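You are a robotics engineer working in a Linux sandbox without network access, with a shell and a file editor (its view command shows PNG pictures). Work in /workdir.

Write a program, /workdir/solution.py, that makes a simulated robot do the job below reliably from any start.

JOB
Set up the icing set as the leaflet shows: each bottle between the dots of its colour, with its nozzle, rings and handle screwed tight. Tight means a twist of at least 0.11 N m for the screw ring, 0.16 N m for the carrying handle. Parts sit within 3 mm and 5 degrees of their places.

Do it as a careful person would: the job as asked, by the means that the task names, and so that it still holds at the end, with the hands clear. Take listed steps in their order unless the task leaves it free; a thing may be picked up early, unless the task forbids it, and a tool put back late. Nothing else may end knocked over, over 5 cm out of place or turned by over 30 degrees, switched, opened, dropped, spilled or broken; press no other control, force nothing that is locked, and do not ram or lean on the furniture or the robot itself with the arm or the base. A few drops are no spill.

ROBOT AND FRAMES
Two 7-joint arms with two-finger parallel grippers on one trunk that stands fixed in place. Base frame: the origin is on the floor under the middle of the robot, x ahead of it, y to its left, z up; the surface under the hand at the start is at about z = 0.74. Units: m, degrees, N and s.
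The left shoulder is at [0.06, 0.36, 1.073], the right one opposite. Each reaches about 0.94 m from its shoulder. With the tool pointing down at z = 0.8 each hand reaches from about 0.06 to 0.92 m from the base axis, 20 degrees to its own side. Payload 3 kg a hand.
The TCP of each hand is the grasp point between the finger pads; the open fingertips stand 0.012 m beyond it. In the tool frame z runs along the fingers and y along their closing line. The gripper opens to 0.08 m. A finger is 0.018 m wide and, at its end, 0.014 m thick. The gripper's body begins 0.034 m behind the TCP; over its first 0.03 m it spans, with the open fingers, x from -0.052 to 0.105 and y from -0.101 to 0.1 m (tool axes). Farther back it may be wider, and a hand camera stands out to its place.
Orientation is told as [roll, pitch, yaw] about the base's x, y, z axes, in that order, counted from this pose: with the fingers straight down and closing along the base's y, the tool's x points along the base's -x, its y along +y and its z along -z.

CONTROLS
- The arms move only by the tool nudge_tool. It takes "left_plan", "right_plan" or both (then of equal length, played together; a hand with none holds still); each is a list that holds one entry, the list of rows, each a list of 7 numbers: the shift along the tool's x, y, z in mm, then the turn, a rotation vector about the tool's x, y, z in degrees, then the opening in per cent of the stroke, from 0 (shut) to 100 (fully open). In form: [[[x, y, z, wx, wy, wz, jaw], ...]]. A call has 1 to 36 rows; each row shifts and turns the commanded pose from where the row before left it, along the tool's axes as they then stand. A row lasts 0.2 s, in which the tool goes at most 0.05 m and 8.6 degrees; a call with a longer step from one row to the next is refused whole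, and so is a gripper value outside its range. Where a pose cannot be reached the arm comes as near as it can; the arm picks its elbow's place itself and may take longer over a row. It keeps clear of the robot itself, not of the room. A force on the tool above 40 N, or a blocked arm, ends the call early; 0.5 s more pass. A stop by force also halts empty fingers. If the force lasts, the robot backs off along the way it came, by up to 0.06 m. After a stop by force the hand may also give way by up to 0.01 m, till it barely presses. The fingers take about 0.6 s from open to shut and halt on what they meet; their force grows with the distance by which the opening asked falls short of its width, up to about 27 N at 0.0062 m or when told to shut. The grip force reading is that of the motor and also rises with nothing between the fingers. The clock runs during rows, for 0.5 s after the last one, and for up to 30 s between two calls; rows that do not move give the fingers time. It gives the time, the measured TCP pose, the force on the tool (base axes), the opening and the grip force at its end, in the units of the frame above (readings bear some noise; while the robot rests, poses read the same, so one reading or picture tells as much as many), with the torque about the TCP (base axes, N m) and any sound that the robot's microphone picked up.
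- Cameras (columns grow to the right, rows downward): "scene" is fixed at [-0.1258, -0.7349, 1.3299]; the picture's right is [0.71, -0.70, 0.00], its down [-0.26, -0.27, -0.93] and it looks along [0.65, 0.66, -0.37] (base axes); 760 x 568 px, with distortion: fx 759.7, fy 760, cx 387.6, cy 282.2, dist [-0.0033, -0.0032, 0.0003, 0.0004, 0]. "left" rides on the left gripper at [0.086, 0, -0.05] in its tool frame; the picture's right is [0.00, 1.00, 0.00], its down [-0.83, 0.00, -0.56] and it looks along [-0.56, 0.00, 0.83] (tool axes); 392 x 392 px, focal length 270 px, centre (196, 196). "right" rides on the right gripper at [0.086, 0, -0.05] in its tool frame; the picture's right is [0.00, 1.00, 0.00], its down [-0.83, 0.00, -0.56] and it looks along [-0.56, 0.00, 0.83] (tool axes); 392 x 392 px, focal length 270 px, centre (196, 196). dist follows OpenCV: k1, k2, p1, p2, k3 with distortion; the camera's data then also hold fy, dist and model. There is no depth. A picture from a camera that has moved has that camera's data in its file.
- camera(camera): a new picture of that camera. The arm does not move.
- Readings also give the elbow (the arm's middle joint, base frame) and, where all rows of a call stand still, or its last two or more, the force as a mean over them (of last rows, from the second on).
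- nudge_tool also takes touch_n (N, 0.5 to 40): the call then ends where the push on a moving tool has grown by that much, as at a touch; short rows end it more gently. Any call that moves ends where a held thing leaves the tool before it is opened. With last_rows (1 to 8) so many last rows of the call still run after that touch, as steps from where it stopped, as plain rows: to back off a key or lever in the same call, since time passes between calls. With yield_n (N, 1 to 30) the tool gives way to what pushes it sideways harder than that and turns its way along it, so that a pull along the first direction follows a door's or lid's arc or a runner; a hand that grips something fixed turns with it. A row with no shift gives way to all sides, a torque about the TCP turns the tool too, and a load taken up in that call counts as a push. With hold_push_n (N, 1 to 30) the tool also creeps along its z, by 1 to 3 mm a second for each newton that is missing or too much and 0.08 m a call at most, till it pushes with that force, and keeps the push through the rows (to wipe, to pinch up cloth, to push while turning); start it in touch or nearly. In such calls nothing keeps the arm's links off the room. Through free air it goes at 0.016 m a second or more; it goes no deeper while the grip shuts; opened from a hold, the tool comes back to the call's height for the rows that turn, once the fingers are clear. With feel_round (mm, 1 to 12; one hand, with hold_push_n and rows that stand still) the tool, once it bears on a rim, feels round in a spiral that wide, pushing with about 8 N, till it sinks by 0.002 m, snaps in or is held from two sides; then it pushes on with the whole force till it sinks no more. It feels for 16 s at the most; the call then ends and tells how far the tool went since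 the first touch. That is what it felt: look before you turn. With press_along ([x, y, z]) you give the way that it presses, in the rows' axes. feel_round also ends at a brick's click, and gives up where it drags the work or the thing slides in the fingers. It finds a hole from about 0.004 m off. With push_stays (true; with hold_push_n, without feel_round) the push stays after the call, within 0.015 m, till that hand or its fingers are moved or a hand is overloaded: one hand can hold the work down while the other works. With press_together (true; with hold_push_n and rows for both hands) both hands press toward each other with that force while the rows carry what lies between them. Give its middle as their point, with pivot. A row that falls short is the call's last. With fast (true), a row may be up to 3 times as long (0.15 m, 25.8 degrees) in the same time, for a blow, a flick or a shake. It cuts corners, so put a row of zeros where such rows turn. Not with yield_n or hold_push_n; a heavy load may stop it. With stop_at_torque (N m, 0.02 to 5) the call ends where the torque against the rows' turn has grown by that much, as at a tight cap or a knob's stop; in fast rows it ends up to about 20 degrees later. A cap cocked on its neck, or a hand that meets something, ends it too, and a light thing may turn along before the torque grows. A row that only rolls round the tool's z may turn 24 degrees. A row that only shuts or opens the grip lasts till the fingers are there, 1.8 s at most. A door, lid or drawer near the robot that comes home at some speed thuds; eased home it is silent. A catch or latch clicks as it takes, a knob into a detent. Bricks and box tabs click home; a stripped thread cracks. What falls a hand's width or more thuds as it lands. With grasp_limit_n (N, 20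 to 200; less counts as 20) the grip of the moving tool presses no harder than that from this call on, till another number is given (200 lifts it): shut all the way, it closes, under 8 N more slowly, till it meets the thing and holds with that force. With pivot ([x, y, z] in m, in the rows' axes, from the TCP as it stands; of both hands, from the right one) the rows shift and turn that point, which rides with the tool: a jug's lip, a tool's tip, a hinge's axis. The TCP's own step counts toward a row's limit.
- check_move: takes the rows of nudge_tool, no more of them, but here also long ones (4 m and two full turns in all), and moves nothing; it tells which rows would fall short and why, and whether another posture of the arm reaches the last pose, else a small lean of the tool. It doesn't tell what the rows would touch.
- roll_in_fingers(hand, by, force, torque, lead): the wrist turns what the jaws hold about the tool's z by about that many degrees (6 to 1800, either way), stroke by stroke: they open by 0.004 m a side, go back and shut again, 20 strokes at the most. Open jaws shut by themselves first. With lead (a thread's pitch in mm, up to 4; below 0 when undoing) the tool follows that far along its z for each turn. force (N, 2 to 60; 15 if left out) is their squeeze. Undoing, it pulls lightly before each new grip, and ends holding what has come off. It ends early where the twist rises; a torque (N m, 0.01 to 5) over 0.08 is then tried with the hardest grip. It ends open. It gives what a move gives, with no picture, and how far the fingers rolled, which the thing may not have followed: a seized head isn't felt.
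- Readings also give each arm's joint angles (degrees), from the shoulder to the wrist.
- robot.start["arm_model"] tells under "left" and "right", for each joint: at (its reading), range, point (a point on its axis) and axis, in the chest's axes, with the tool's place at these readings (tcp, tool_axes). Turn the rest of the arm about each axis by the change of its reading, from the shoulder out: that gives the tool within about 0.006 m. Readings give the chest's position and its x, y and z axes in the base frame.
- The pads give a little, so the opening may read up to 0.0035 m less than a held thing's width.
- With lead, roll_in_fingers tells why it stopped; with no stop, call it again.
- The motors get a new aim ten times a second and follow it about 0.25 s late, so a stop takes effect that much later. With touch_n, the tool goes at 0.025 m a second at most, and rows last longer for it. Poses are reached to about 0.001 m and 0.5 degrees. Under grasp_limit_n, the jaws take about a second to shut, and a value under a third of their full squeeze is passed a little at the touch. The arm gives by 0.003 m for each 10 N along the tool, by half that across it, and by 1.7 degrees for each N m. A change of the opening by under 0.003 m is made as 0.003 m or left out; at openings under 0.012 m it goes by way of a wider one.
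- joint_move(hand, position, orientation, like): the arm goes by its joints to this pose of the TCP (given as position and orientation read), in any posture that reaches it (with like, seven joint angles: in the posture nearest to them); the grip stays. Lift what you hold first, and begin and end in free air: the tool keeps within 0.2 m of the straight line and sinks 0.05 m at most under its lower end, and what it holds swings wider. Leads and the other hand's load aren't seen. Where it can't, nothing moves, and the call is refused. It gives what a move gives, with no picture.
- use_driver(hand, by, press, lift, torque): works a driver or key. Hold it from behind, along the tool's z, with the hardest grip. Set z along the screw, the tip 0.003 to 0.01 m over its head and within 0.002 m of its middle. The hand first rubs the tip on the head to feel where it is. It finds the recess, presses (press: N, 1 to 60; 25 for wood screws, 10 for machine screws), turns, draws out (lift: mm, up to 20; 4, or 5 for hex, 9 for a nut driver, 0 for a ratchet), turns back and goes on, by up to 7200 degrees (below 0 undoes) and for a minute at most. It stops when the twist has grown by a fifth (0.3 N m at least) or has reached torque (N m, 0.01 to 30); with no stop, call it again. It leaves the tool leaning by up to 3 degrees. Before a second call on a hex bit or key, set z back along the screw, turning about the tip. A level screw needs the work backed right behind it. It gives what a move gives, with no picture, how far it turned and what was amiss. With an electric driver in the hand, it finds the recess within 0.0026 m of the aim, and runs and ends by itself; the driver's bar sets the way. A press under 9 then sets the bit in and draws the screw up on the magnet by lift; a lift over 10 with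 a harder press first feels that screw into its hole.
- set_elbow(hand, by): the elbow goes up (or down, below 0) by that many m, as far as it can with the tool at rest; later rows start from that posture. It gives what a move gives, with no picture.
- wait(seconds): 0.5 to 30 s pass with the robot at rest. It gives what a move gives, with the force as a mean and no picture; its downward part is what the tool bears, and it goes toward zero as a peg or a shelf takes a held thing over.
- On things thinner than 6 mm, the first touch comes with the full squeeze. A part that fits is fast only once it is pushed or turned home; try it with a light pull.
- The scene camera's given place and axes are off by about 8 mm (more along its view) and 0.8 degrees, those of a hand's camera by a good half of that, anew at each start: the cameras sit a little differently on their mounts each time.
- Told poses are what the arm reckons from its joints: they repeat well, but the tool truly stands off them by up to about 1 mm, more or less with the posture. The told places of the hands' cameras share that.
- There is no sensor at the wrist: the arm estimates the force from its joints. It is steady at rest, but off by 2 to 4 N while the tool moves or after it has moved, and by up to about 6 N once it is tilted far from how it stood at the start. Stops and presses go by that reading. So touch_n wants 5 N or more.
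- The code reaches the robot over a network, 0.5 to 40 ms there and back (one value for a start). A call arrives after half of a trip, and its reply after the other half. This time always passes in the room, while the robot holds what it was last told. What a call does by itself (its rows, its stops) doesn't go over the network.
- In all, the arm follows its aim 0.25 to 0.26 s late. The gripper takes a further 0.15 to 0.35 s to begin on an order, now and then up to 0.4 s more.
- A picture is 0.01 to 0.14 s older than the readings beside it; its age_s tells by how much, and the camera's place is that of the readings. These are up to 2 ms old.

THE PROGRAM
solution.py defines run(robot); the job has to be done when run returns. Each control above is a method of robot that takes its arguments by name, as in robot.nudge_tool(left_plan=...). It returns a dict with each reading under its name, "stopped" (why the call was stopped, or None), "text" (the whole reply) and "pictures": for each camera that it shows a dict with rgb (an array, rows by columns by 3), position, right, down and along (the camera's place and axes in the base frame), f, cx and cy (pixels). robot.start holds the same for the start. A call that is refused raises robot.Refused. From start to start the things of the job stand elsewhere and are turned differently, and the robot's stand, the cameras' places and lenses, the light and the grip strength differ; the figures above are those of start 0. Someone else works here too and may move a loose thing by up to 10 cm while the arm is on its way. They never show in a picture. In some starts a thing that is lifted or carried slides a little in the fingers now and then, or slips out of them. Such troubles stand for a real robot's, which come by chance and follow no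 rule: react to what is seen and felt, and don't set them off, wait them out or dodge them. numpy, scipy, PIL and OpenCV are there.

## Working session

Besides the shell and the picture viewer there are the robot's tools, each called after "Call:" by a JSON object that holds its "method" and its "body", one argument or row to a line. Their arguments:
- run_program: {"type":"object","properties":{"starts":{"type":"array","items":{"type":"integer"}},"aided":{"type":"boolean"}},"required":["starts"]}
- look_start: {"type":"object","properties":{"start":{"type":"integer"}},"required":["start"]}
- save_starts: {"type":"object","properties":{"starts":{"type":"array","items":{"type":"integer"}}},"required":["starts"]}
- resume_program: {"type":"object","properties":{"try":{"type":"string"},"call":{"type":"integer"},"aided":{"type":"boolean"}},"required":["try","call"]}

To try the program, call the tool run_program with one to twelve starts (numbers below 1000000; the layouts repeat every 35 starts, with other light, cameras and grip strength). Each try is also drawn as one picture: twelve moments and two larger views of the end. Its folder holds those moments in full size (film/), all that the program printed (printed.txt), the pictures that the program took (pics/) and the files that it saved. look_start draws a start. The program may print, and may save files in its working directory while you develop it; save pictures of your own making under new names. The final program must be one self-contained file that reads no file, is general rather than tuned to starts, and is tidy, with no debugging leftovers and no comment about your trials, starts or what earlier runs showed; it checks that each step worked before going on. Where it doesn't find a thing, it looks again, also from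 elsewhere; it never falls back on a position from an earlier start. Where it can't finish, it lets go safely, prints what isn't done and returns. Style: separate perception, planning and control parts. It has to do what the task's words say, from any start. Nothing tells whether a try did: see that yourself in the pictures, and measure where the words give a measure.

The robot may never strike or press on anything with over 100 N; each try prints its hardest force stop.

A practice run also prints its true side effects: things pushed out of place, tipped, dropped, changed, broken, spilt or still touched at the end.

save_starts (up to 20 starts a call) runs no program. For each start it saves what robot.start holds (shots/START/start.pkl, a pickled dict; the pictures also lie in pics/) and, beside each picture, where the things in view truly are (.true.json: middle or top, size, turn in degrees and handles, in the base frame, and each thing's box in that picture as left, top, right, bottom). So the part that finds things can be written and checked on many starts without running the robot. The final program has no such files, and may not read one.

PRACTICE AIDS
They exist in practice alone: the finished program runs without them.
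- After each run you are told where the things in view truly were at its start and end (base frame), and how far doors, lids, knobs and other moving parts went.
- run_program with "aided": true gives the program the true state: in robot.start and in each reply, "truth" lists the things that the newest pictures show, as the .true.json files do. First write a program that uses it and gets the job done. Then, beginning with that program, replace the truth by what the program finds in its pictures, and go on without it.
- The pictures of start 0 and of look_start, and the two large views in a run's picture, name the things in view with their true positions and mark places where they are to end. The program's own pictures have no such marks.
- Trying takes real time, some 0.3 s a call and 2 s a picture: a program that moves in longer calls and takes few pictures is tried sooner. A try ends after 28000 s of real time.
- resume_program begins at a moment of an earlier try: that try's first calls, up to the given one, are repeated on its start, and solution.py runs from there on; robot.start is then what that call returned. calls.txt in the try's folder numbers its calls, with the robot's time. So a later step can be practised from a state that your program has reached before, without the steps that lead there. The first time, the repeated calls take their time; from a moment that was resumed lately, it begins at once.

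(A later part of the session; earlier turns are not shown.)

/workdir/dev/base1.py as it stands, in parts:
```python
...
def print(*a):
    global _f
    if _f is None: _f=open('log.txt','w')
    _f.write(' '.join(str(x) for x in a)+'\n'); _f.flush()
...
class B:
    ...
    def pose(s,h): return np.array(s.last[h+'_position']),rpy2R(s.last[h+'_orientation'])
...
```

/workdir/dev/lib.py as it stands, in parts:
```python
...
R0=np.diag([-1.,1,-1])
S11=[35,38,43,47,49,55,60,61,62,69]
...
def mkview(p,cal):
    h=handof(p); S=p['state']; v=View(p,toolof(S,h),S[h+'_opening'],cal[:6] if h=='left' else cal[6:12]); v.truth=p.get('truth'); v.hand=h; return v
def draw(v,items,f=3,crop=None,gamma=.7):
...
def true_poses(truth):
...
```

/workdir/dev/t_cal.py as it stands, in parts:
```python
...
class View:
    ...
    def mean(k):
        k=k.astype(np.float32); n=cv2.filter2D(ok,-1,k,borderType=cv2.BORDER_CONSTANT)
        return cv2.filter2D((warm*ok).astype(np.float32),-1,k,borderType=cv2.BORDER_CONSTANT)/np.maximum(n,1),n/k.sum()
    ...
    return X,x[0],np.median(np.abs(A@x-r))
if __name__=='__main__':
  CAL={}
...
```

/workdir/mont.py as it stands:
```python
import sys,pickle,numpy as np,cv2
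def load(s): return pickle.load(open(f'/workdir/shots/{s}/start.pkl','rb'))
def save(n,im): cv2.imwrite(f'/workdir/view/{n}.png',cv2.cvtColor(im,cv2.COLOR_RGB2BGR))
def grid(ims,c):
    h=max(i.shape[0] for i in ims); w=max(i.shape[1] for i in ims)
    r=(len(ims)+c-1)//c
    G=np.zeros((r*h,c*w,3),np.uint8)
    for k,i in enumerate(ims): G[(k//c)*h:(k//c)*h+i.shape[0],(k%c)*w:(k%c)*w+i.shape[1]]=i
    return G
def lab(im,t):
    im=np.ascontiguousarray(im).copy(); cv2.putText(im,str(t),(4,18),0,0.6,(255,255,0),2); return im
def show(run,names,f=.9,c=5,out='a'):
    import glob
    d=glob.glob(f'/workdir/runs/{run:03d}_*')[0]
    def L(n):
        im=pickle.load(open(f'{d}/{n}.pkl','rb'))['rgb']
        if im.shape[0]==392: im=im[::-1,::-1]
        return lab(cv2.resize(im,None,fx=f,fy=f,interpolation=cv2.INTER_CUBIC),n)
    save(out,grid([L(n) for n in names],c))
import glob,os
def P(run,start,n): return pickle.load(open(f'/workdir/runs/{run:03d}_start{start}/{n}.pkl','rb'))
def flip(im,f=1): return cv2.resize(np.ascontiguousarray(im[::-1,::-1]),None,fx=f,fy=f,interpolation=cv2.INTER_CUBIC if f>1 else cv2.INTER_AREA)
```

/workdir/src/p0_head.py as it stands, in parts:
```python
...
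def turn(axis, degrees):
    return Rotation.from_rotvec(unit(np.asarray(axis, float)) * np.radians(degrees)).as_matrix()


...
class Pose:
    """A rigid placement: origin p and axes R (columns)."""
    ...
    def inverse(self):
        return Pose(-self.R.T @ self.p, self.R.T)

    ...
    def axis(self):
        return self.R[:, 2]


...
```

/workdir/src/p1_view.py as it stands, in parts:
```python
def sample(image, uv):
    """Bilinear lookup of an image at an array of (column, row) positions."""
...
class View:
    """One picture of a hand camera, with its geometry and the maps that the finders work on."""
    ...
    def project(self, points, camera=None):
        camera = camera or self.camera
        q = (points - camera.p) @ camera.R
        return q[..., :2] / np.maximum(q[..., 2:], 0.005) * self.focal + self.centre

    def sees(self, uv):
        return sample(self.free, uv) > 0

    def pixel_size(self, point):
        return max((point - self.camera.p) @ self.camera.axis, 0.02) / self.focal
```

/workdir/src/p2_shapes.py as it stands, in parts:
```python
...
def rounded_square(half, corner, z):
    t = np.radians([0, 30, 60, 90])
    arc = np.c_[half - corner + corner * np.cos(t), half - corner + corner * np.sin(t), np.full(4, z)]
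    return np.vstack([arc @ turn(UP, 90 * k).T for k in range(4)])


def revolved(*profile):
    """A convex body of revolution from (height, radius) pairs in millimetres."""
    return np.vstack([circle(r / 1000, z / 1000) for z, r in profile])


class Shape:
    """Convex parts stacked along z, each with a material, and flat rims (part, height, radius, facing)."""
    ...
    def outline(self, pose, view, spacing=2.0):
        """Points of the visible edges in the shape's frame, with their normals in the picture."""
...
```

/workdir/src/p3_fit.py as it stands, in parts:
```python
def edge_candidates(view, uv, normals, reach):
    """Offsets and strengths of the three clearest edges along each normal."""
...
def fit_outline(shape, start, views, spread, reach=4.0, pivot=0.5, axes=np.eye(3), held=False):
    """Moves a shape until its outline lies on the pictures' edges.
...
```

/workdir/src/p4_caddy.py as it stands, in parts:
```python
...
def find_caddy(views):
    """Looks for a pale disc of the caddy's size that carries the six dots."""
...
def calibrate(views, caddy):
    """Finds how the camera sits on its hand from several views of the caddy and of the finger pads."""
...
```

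View /workdir/view/a.png

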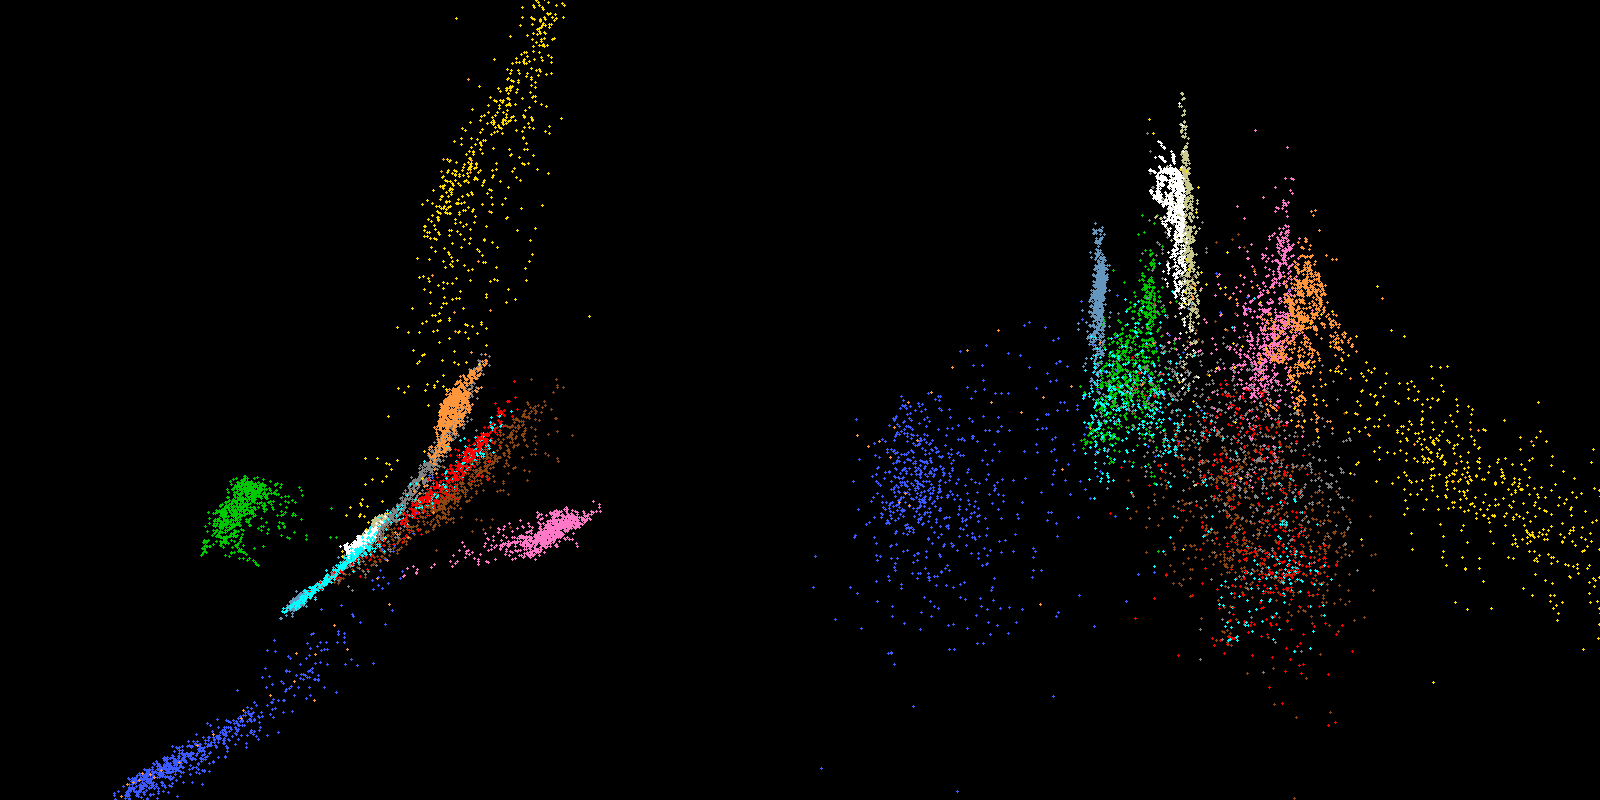

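```bash
cd /workdir/dev && cat > t_tint.py <<'E'
from lib import *
CAL=pickle.load(open('/workdir/dev/cal11b.pkl','rb'))
tt=View.table_tone
def f(s): s.tt=tt(s); return s.tt
View.table_tone=f
for st in S11[:5]:
  for N in(['sl0','sl1','cl0','cl1','cl2','cl3','ochoc','opink','ogree'],['sr0','sr1','cr0','cr1','cr2','oscre','ogold','osilv','ocarr']):
    t=np.array([mkview(P(11,st,n),CAL[st]).tt for n in N]); print(st,np.round(t[:,0],1),np.round(t[:,1]*100),np.round(t[:,2]*100))
# start 1 calibration
Z=np.zeros(12); V=[mkview(P(5,1,'cl%d'%i),Z) for i in range(8)]; W=[mkview(P(5,1,'cr%d'%i),Z) for i in range(8,13)]
c=find_caddy(V); m,c1=calibrate(V,c); m2,c2=calibrate(W,c); cal=np.r_[m,m2]; np.save('cal1b.npy',cal); print(np.round(cal*1e3,1),c1.p,c2.p)
ims=[]
for r,n,sh,z,pv in[(7,'n_up',NOZZLE,.747-.771,.5),(7,'n_over',NOZZLE,.747-.771,.5),(7,'r_up',RING,.74-.757,.5),(7,'r_over',RING,.74-.757,.5),(7,'b_upgreen',BOTTLE,.74-.809,.7),(7,'b_overpink',BOTTLE,.74-.809,.7),(10,'h_up',HANDLE,.754-.886,.9),(10,'h_over',HANDLE,.754-.886,.9)]:
    v=mkview(P(r,1,n),cal); p=v.tool@Pose([0,0,-z],R0)
    F=fit_outline(sh,p,[v],vec(.002,.001,.002,1,3,1),reach=8,pivot=pv,axes=v.tool.R,held=True); q=v.tool.inverse()@F.pose
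    print(n,v.hand,np.round(v.tt,2),np.round((q.p-[0,0,-z])*1e3,1),np.round(np.degrees(q.axis[:2]),1),round(F.support,2))
    ims.append(lab(draw(v,[(sh,F.pose)],f=3 if sh in(NOZZLE,RING) else 2,crop=480),n))
save('a',grid(ims,4))
E
python t_tint.py
```

```text
35 [4.9 4.9 4.9 4.9 4.9 4.9 4.8 4.9 4.6] [-12. -12. -12. -12. -12. -12. -12. -11. -12.] [-12. -12. -12. -11. -12. -12. -12. -11. -12.]
35 [5.1 5.1 5.1 5.1 5.  4.9 5.  4.9 5. ] [-12. -12. -13. -13. -13. -12. -12. -12. -13.] [-13. -13. -14. -13. -13. -13. -13. -13. -13.]
38 [4.7 4.9 4.9 5.  4.8 4.9 4.6 4.8 4.7] [ -9. -10.  -9.  -9.  -9.  -9.  -8.  -8.  -9.] [-12. -12. -11. -11. -11. -11. -10.  -9. -11.]
38 [5.1 5.  5.  5.  5.  5.  5.1 4.9 4.9] [-14. -14. -14. -14. -13. -13. -14. -14. -14.] [-15. -15. -15. -15. -15. -15. -15. -15. -15.]
43 [4.7 4.9 4.8 4.8 4.8 4.8 4.4 4.4 4.5] [-12. -13. -13. -13. -13. -13. -12. -11. -12.] [-12. -12. -12. -12. -12. -12. -12. -11. -12.]
43 [5.  4.9 5.  4.9 4.7 4.7 4.8 4.7 4.6] [-11. -11. -11. -11. -11. -11. -10. -11. -11.] [-12. -12. -12. -12. -13. -12. -12. -12. -13.]
47 [4.8 4.7 4.8 4.7 4.7 4.8 4.4 4.5 4.6] [-10. -11. -11. -11. -11. -11. -10.  -9. -10.] [-7. -8. -8. -8. -8. -8. -8. -6. -6.]
47 [5.  5.1 4.9 5.  4.9 5.  5.  5.1 5. ] [-12. -12. -12. -12. -12. -12. -11. -11. -11.] [-11. -10. -10. -10. -11. -10. -10. -10. -11.]
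49 [4.9 4.9 5.  4.9 4.8 4.8 4.8 4.8 4.8] [-15. -16. -16. -16. -16. -16. -15. -15. -15.] [-13. -14. -13. -13. -14. -13. -12. -12. -12.]
49 [5.  5.  5.1 5.1 5.  5.  5.  5.  4.9] [-12. -12. -13. -12. -12. -12. -12. -12. -12.] [-11. -11. -10. -10. -10. -10. -10. -10. -11.]
[ 0.2  3.  -3.2 -3.3  2.  -6.5 -0.8 -0.3 15.7  5.8 -4.1 -4.7] [0.56690747 0.21489471 0.74049862] [0.56656805 0.21507863 0.74082998]
n_up left [ 4.78 -0.16 -0.16] [-2.1  0.1 -2. ] [5.4 0. ] 0.53
n_over left [ 4.77 -0.15 -0.15] [-2.2 -0.2 -1.4] [5.5 0.2] 0.54
r_up left [ 4.76 -0.16 -0.17] [ 2.7 -0.2 -3.8] [-2.5  0.1] 0.68
r_over left [ 4.9  -0.15 -0.15] [ 2.9 -0.5 -3.8] [-2.3  0.9] 0.72
b_upgreen left [ 4.57 -0.15 -0.15] [-1.2 -0.1 -1.6] [ 0.8 -0.1] 0.59
b_overpink left [ 5.03 -0.14 -0.13] [-0.7 -0.2 -0.9] [-0.  -0.1] 0.64
h_up left [ 4.71 -0.15 -0.16] [ 1.1 -1.3 -0.1] [-1.1  0.7] 0.67
h_over left [ 4.97 -0.14 -0.14] [ 1.1 -0.4 -0. ] [-1.3  0.1] 0.72
```

View /workdir/view/a.png

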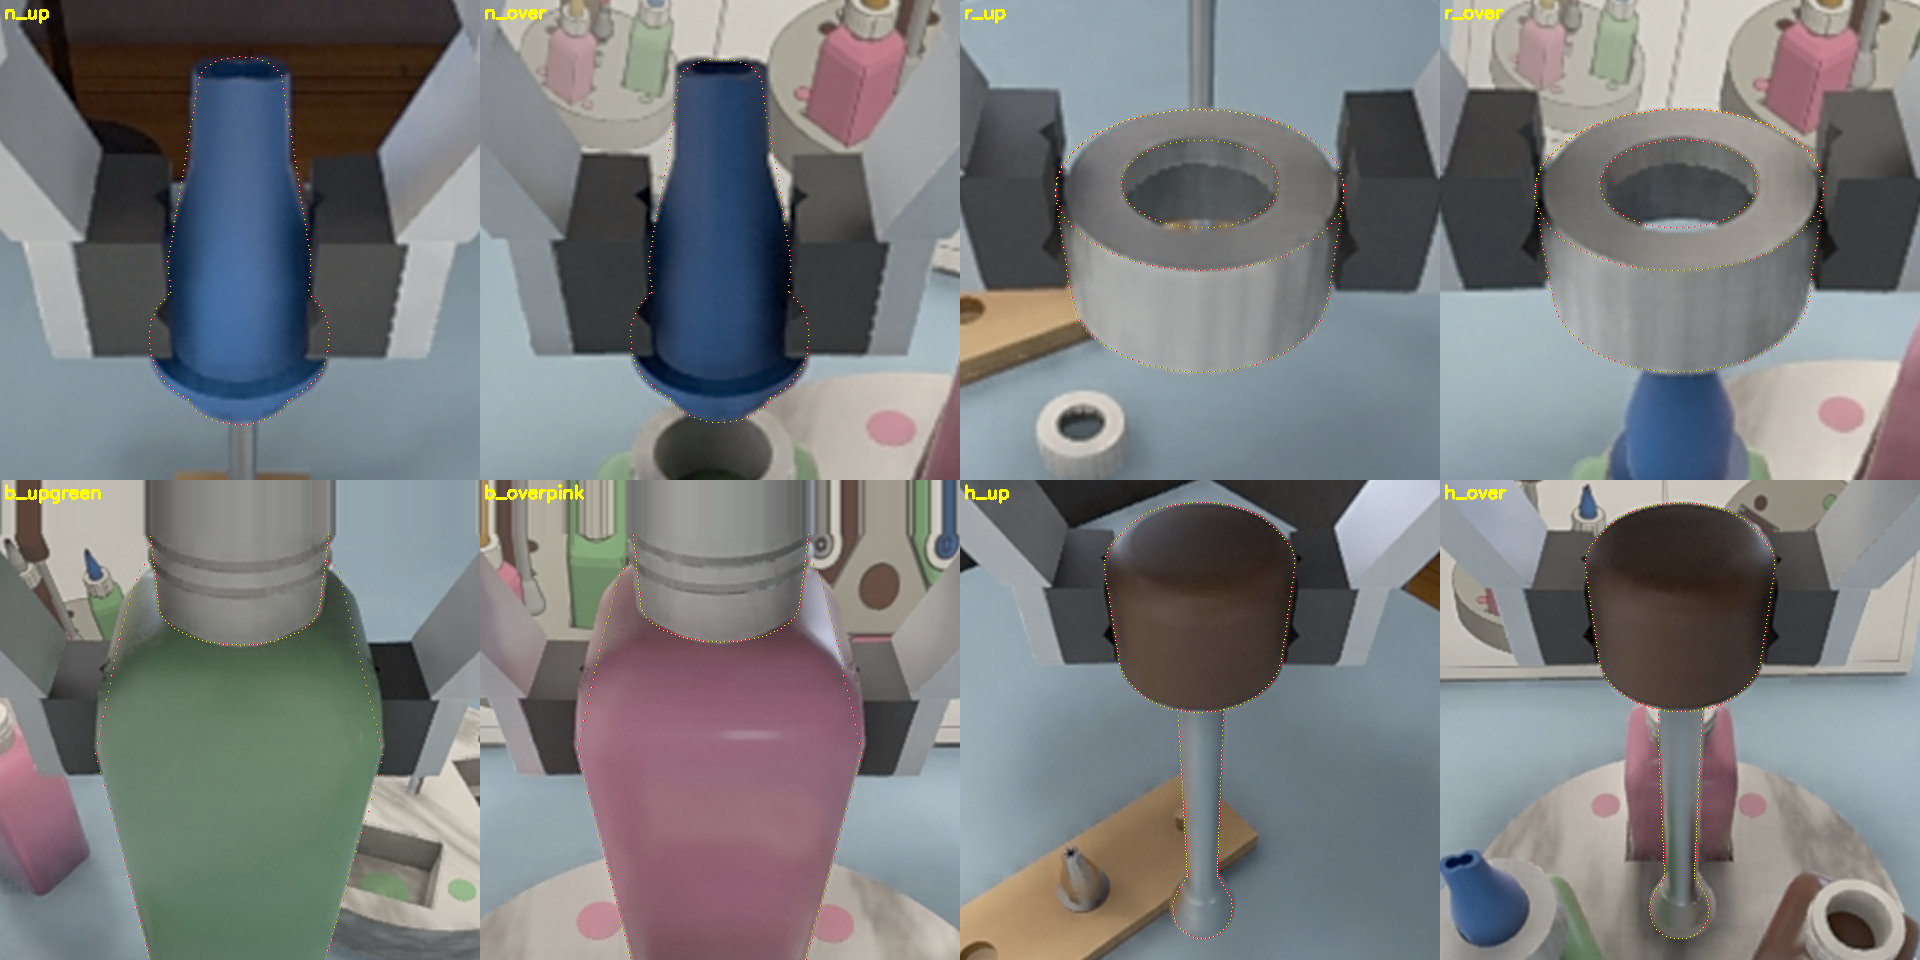

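```bash
cd /workdir/dev && cat > t_dims.py <<'E'
from lib import *
CAL=pickle.load(open('/workdir/dev/cal11b.pkl','rb')); cal=np.load('cal1b.npy')
def fitdims(make,d0,items,prior,iters=5):
    # items: (view,pose,spread,held,axes); linearised joint fit by numeric matching of silhouettes
    d=np.array(d0,float)
    for it in range(iters):
        sh=make(d); H=np.diag(1/np.array(prior)**2); g=H@(np.array(d0)-d); sup=[]
        for k,(v,p,sp,held,ax) in enumerate(items):
            F=fit_outline(sh,p,[v],sp,reach=5,axes=ax,held=held); sup.append(F.support)
            X,N=sh.outline(F.pose,v); uv=v.project(F.pose@X); ok=((uv>2)&(uv<389)).all(1) if held else v.sees(uv); X,N,uv=X[ok],N[ok],uv[ok]
            off,st=edge_candidates(v,uv,N,3); w=st*np.exp(-.5*(off/1.2)**2); w/=w.sum(1,keepdims=True)+.15; W=w.sum(1); r=(w*off).sum(1)/np.maximum(W,1e-6)
            J=[]
            for j in range(len(d)):
                e=d.copy(); e[j]+=.3; X2,N2=make(e).outline(F.pose,v,.7); u2=v.project(F.pose@X2)
                D=np.linalg.norm(uv[:,None]-u2,axis=2)+3*(1-N@N2.T); i=D.argmin(1); J.append(np.clip(((u2[i]-uv)*N).sum(1),-1.5,1.5)/.3)
            J=np.array(J).T
            K=np.array([((v.project(F.pose@X+ax[:,a]*1e-4)-uv)*N).sum(1)/1e-4*sp[a] for a in range(3)]).T
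            x0=(ax.T@(F.pose.p-p.p))/sp[:3]; W=W*.5
            A=K.T@(K*W[:,None])+np.eye(3); B=J.T@(K*W[:,None]); bk=K.T@(W*r)-x0
            H+=J.T@(J*W[:,None])-B@np.linalg.solve(A,B.T); g+=J.T@(W*r)-B@np.linalg.solve(A,bk)
        d+=np.linalg.solve(H,g); print(np.round(d,2),np.round(np.mean(sup),3))
    return d
def table_items(key,names):
    out=[]
    for st in S11:
        for n in names:
            v=mkview(P(11,st,n),CAL[st])
            for nm,sh,p in true_poses(v.truth):
                if any(k in nm for k in key) and v.sees(v.project(p@sh.points)).all() and v.pixel_size(p.p)<.0009: out.append((v,p,vec(.002,.002,.0004,.01,.01,3 if sh is BOTTLE else .01),False,np.eye(3)))
    return out
def held_items(L,z):
    out=[]
    for r,n in L:
        v=mkview(P(r,1,n),cal); out.append((v,v.tool@Pose([0,0,-z],R0),vec(.0005,.001,.0005,.3,.3,.3),True,v.tool.R))
    return out
if __name__=='__main__':
  print('ring'); mk=lambda d: Shape([revolved((0,d[0]),(d[2],d[0]))],['white'],[(0,d[2],d[1],1),(0,d[2],d[0],1)])
  fitdims(mk,[17,9.2,14],table_items(['ring'],['oscre']),[1,1,1]); fitdims(mk,[17,9.2,14],held_items([(7,'r_up'),(7,'r_over'),(6,'r_up')],.74-.757),[1,1,1])
  print('bottle'); mk=lambda d: Shape([np.vstack([rounded_square(d[0]/1e3,d[1]/1e3,.001),rounded_square(d[0]/1e3,d[1]/1e3,d[2]/1e3),rounded_square(d[3]/1e3,d[8]/1e3,.079),rounded_square(d[4]/1e3,.008,d[9]/1e3)]),revolved((d[9],d[5]),(d[7],d[5]))],['b','w'],[(1,d[7],d[6],1),(1,d[7],d[5],1)])
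  fitdims(mk,[22,5,70,20,15,12,8.75,98,6,84],table_items(['bottle'],['ochoc','opink','ogree']),[.5,2,3,2,2,1,1,.5,2,1])
  print('nozzle'); mk=lambda d: Shape([revolved((0,8),(7,8)),revolved((7,d[0]),(d[1],d[0])),revolved((d[1],d[2]),(d[3],d[2]),(d[5],d[4]))],['b']*3)
  for k in('gold','silver','blue'): fitdims(mk,[11.75,9,8.5,20,4,41],table_items([k],['ogold','osilv']),[1,.5,.5,2,1,.5],3)
  print('handle'); mk=lambda d: Shape([revolved((0,d[0]),(d[1],d[0]),(d[2],d[3])),revolved((d[2],d[4]),(d[5],d[4])),revolved((d[5],d[6]),(d[5]+2,d[7]),(137,d[7]),(140,d[8]))],['s','s','c'])
  fitdims(mk,[11,4,22,6,5,116,15,16,13],held_items([(10,'h_up'),(10,'h_over'),(10,'h_table')],.754-.886),[1,2,2,1,1,1,1,1,2],3)
E
time python t_dims.py
```

```text
ring
[16.36  9.02 16.  ] 0.814
[16.32  9.02 16.17] 0.92
[16.32  9.02 16.19] 0.921
[16.31  9.02 16.19] 0.921
[16.31  9.02 16.19] 0.921
[16.77  9.33 14.61] 0.594
[16.48  9.41 15.19] 0.63
[16.32  9.43 15.43] 0.735
[16.24  9.42 15.52] 0.772
[16.2   9.4  15.56] 0.782
bottle
[21.74  5.08 71.92 20.04 13.15 12.44  8.92 98.34  5.31 85.  ] 0.769
[21.66  5.06 72.52 20.04 13.26 12.47  8.91 98.41  5.17 85.18] 0.898
[21.65  5.04 72.76 20.04 13.55 12.47  8.91 98.44  5.12 85.21] 0.898
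[21.64  5.04 72.91 20.04 13.69 12.47  8.91 98.45  5.11 85.22] 0.898
[21.65  5.05 72.97 20.03 13.85 12.47  8.91 98.44  5.1  85.21] 0.899
nozzle
[12.05  8.93  8.31 20.19  2.99 40.98] 0.71
[12.15  8.72  8.36 19.46  2.87 40.68] 0.819
[12.19  8.6   8.42 19.07  2.83 40.52] 0.825
[12.06  9.06  8.31 19.74  3.4  41.22] 0.727
[12.1   9.02  8.32 19.39  3.33 40.94] 0.794
[12.11  9.1   8.29 19.5   3.4  40.52] 0.793
[11.97  8.93  8.55 20.14  2.92 41.22] 0.797
[11.98  8.93  8.59 19.8   2.77 40.89] 0.913
[11.98  8.92  8.62 19.66  2.77 40.74] 0.928
handle
[ 11.68   3.72  22.22   6.21   4.95 116.74  15.17  16.24  13.22] 0.695
[ 11.95   3.95  22.27   6.3    4.95 117.01  15.3   16.3   13.27] 0.761
[ 12.06   3.88  22.48   6.32   4.95 117.27  15.39  16.31  13.32] 0.764
real	0m25.574s
user	0m25.365s
sys	0m0.388s
```

```bash
cd /workdir/dev && cat > t_prof.py <<'E'
from lib import *
CAL=pickle.load(open('/workdir/dev/cal11b.pkl','rb')); cal=np.load('cal1b.npy')
ims=[]
for st in (35,43,60,62):
    v=mkview(P(11,st,'ocarr'),CAL[st]); t=[t for t in v.truth if 'handle' in t['name']][0]; print(t)
    c=np.array(t['centre']); best=None
    for yaw in range(0,360,3):
      for sg in(-1,1):
        R=turn(UP,yaw)@turn([0,1,0],90+sg*(90-t['tilt'])); p=Pose(c-.07*R[:,2],R); X,N=HANDLE.outline(p,v); uv=v.project(p@X)
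        sc=(sample(cv2.GaussianBlur(v.grain,(0,0),1.2),uv)*np.c_[N[:,0]**2-N[:,1]**2,2*N[:,0]*N[:,1]]).sum(1).mean()
        if best is None or sc>best[0]: best=(sc,p,yaw)
    F=fit_outline(HANDLE,best[1],[v],vec(.003,.003,.001,2,2,3)); print(best[0],best[2],F.support,F.pose@vec(0,0,.07),np.degrees(np.arccos(F.pose.axis[2])))
    ims.append(draw(v,[(HANDLE,F.pose)],f=4,crop=900))
save('a',grid(ims,2))
E
python t_prof.py
```

```text
{'name': 'carrying handle', 'centre': [0.672, -0.088, 0.754], 'size': [0.032, 0.032, 0.14], 'yaw': 8.0, 'tilt': 87, 'foot_top_z': [0.729, 0.778]}
0.5768075857200012 282 0.49897777292228995 [ 0.67231792 -0.08793571  0.75339635] 90.6074061709213
{'name': 'carrying handle', 'centre': [0.765, -0.19, 0.76], 'size': [0.032, 0.032, 0.14], 'yaw': -152.0, 'tilt': 94, 'foot_top_z': [0.734, 0.786]}
0.4849416088197742 120 0.6442405275672596 [ 0.76604349 -0.19052881  0.76049866] 95.45917182311044
{'name': 'carrying handle', 'centre': [0.726, -0.175, 0.772], 'size': [0.032, 0.032, 0.14], 'yaw': 29.0, 'tilt': 92, 'foot_top_z': [0.753, 0.79]}
0.6004627557805134 30 0.6317281583746489 [ 0.72606014 -0.17445295  0.77255415] 93.11916554523276
{'name': 'carrying handle', 'centre': [0.861, -0.195, 0.761], 'size': [0.032, 0.032, 0.14], 'yaw': -159.0, 'tilt': 93, 'foot_top_z': [0.736, 0.786]}
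0.5187054164244815 282 0.6502651808304325 [ 0.86204584 -0.19486834  0.76172695] 92.57441238077942
```

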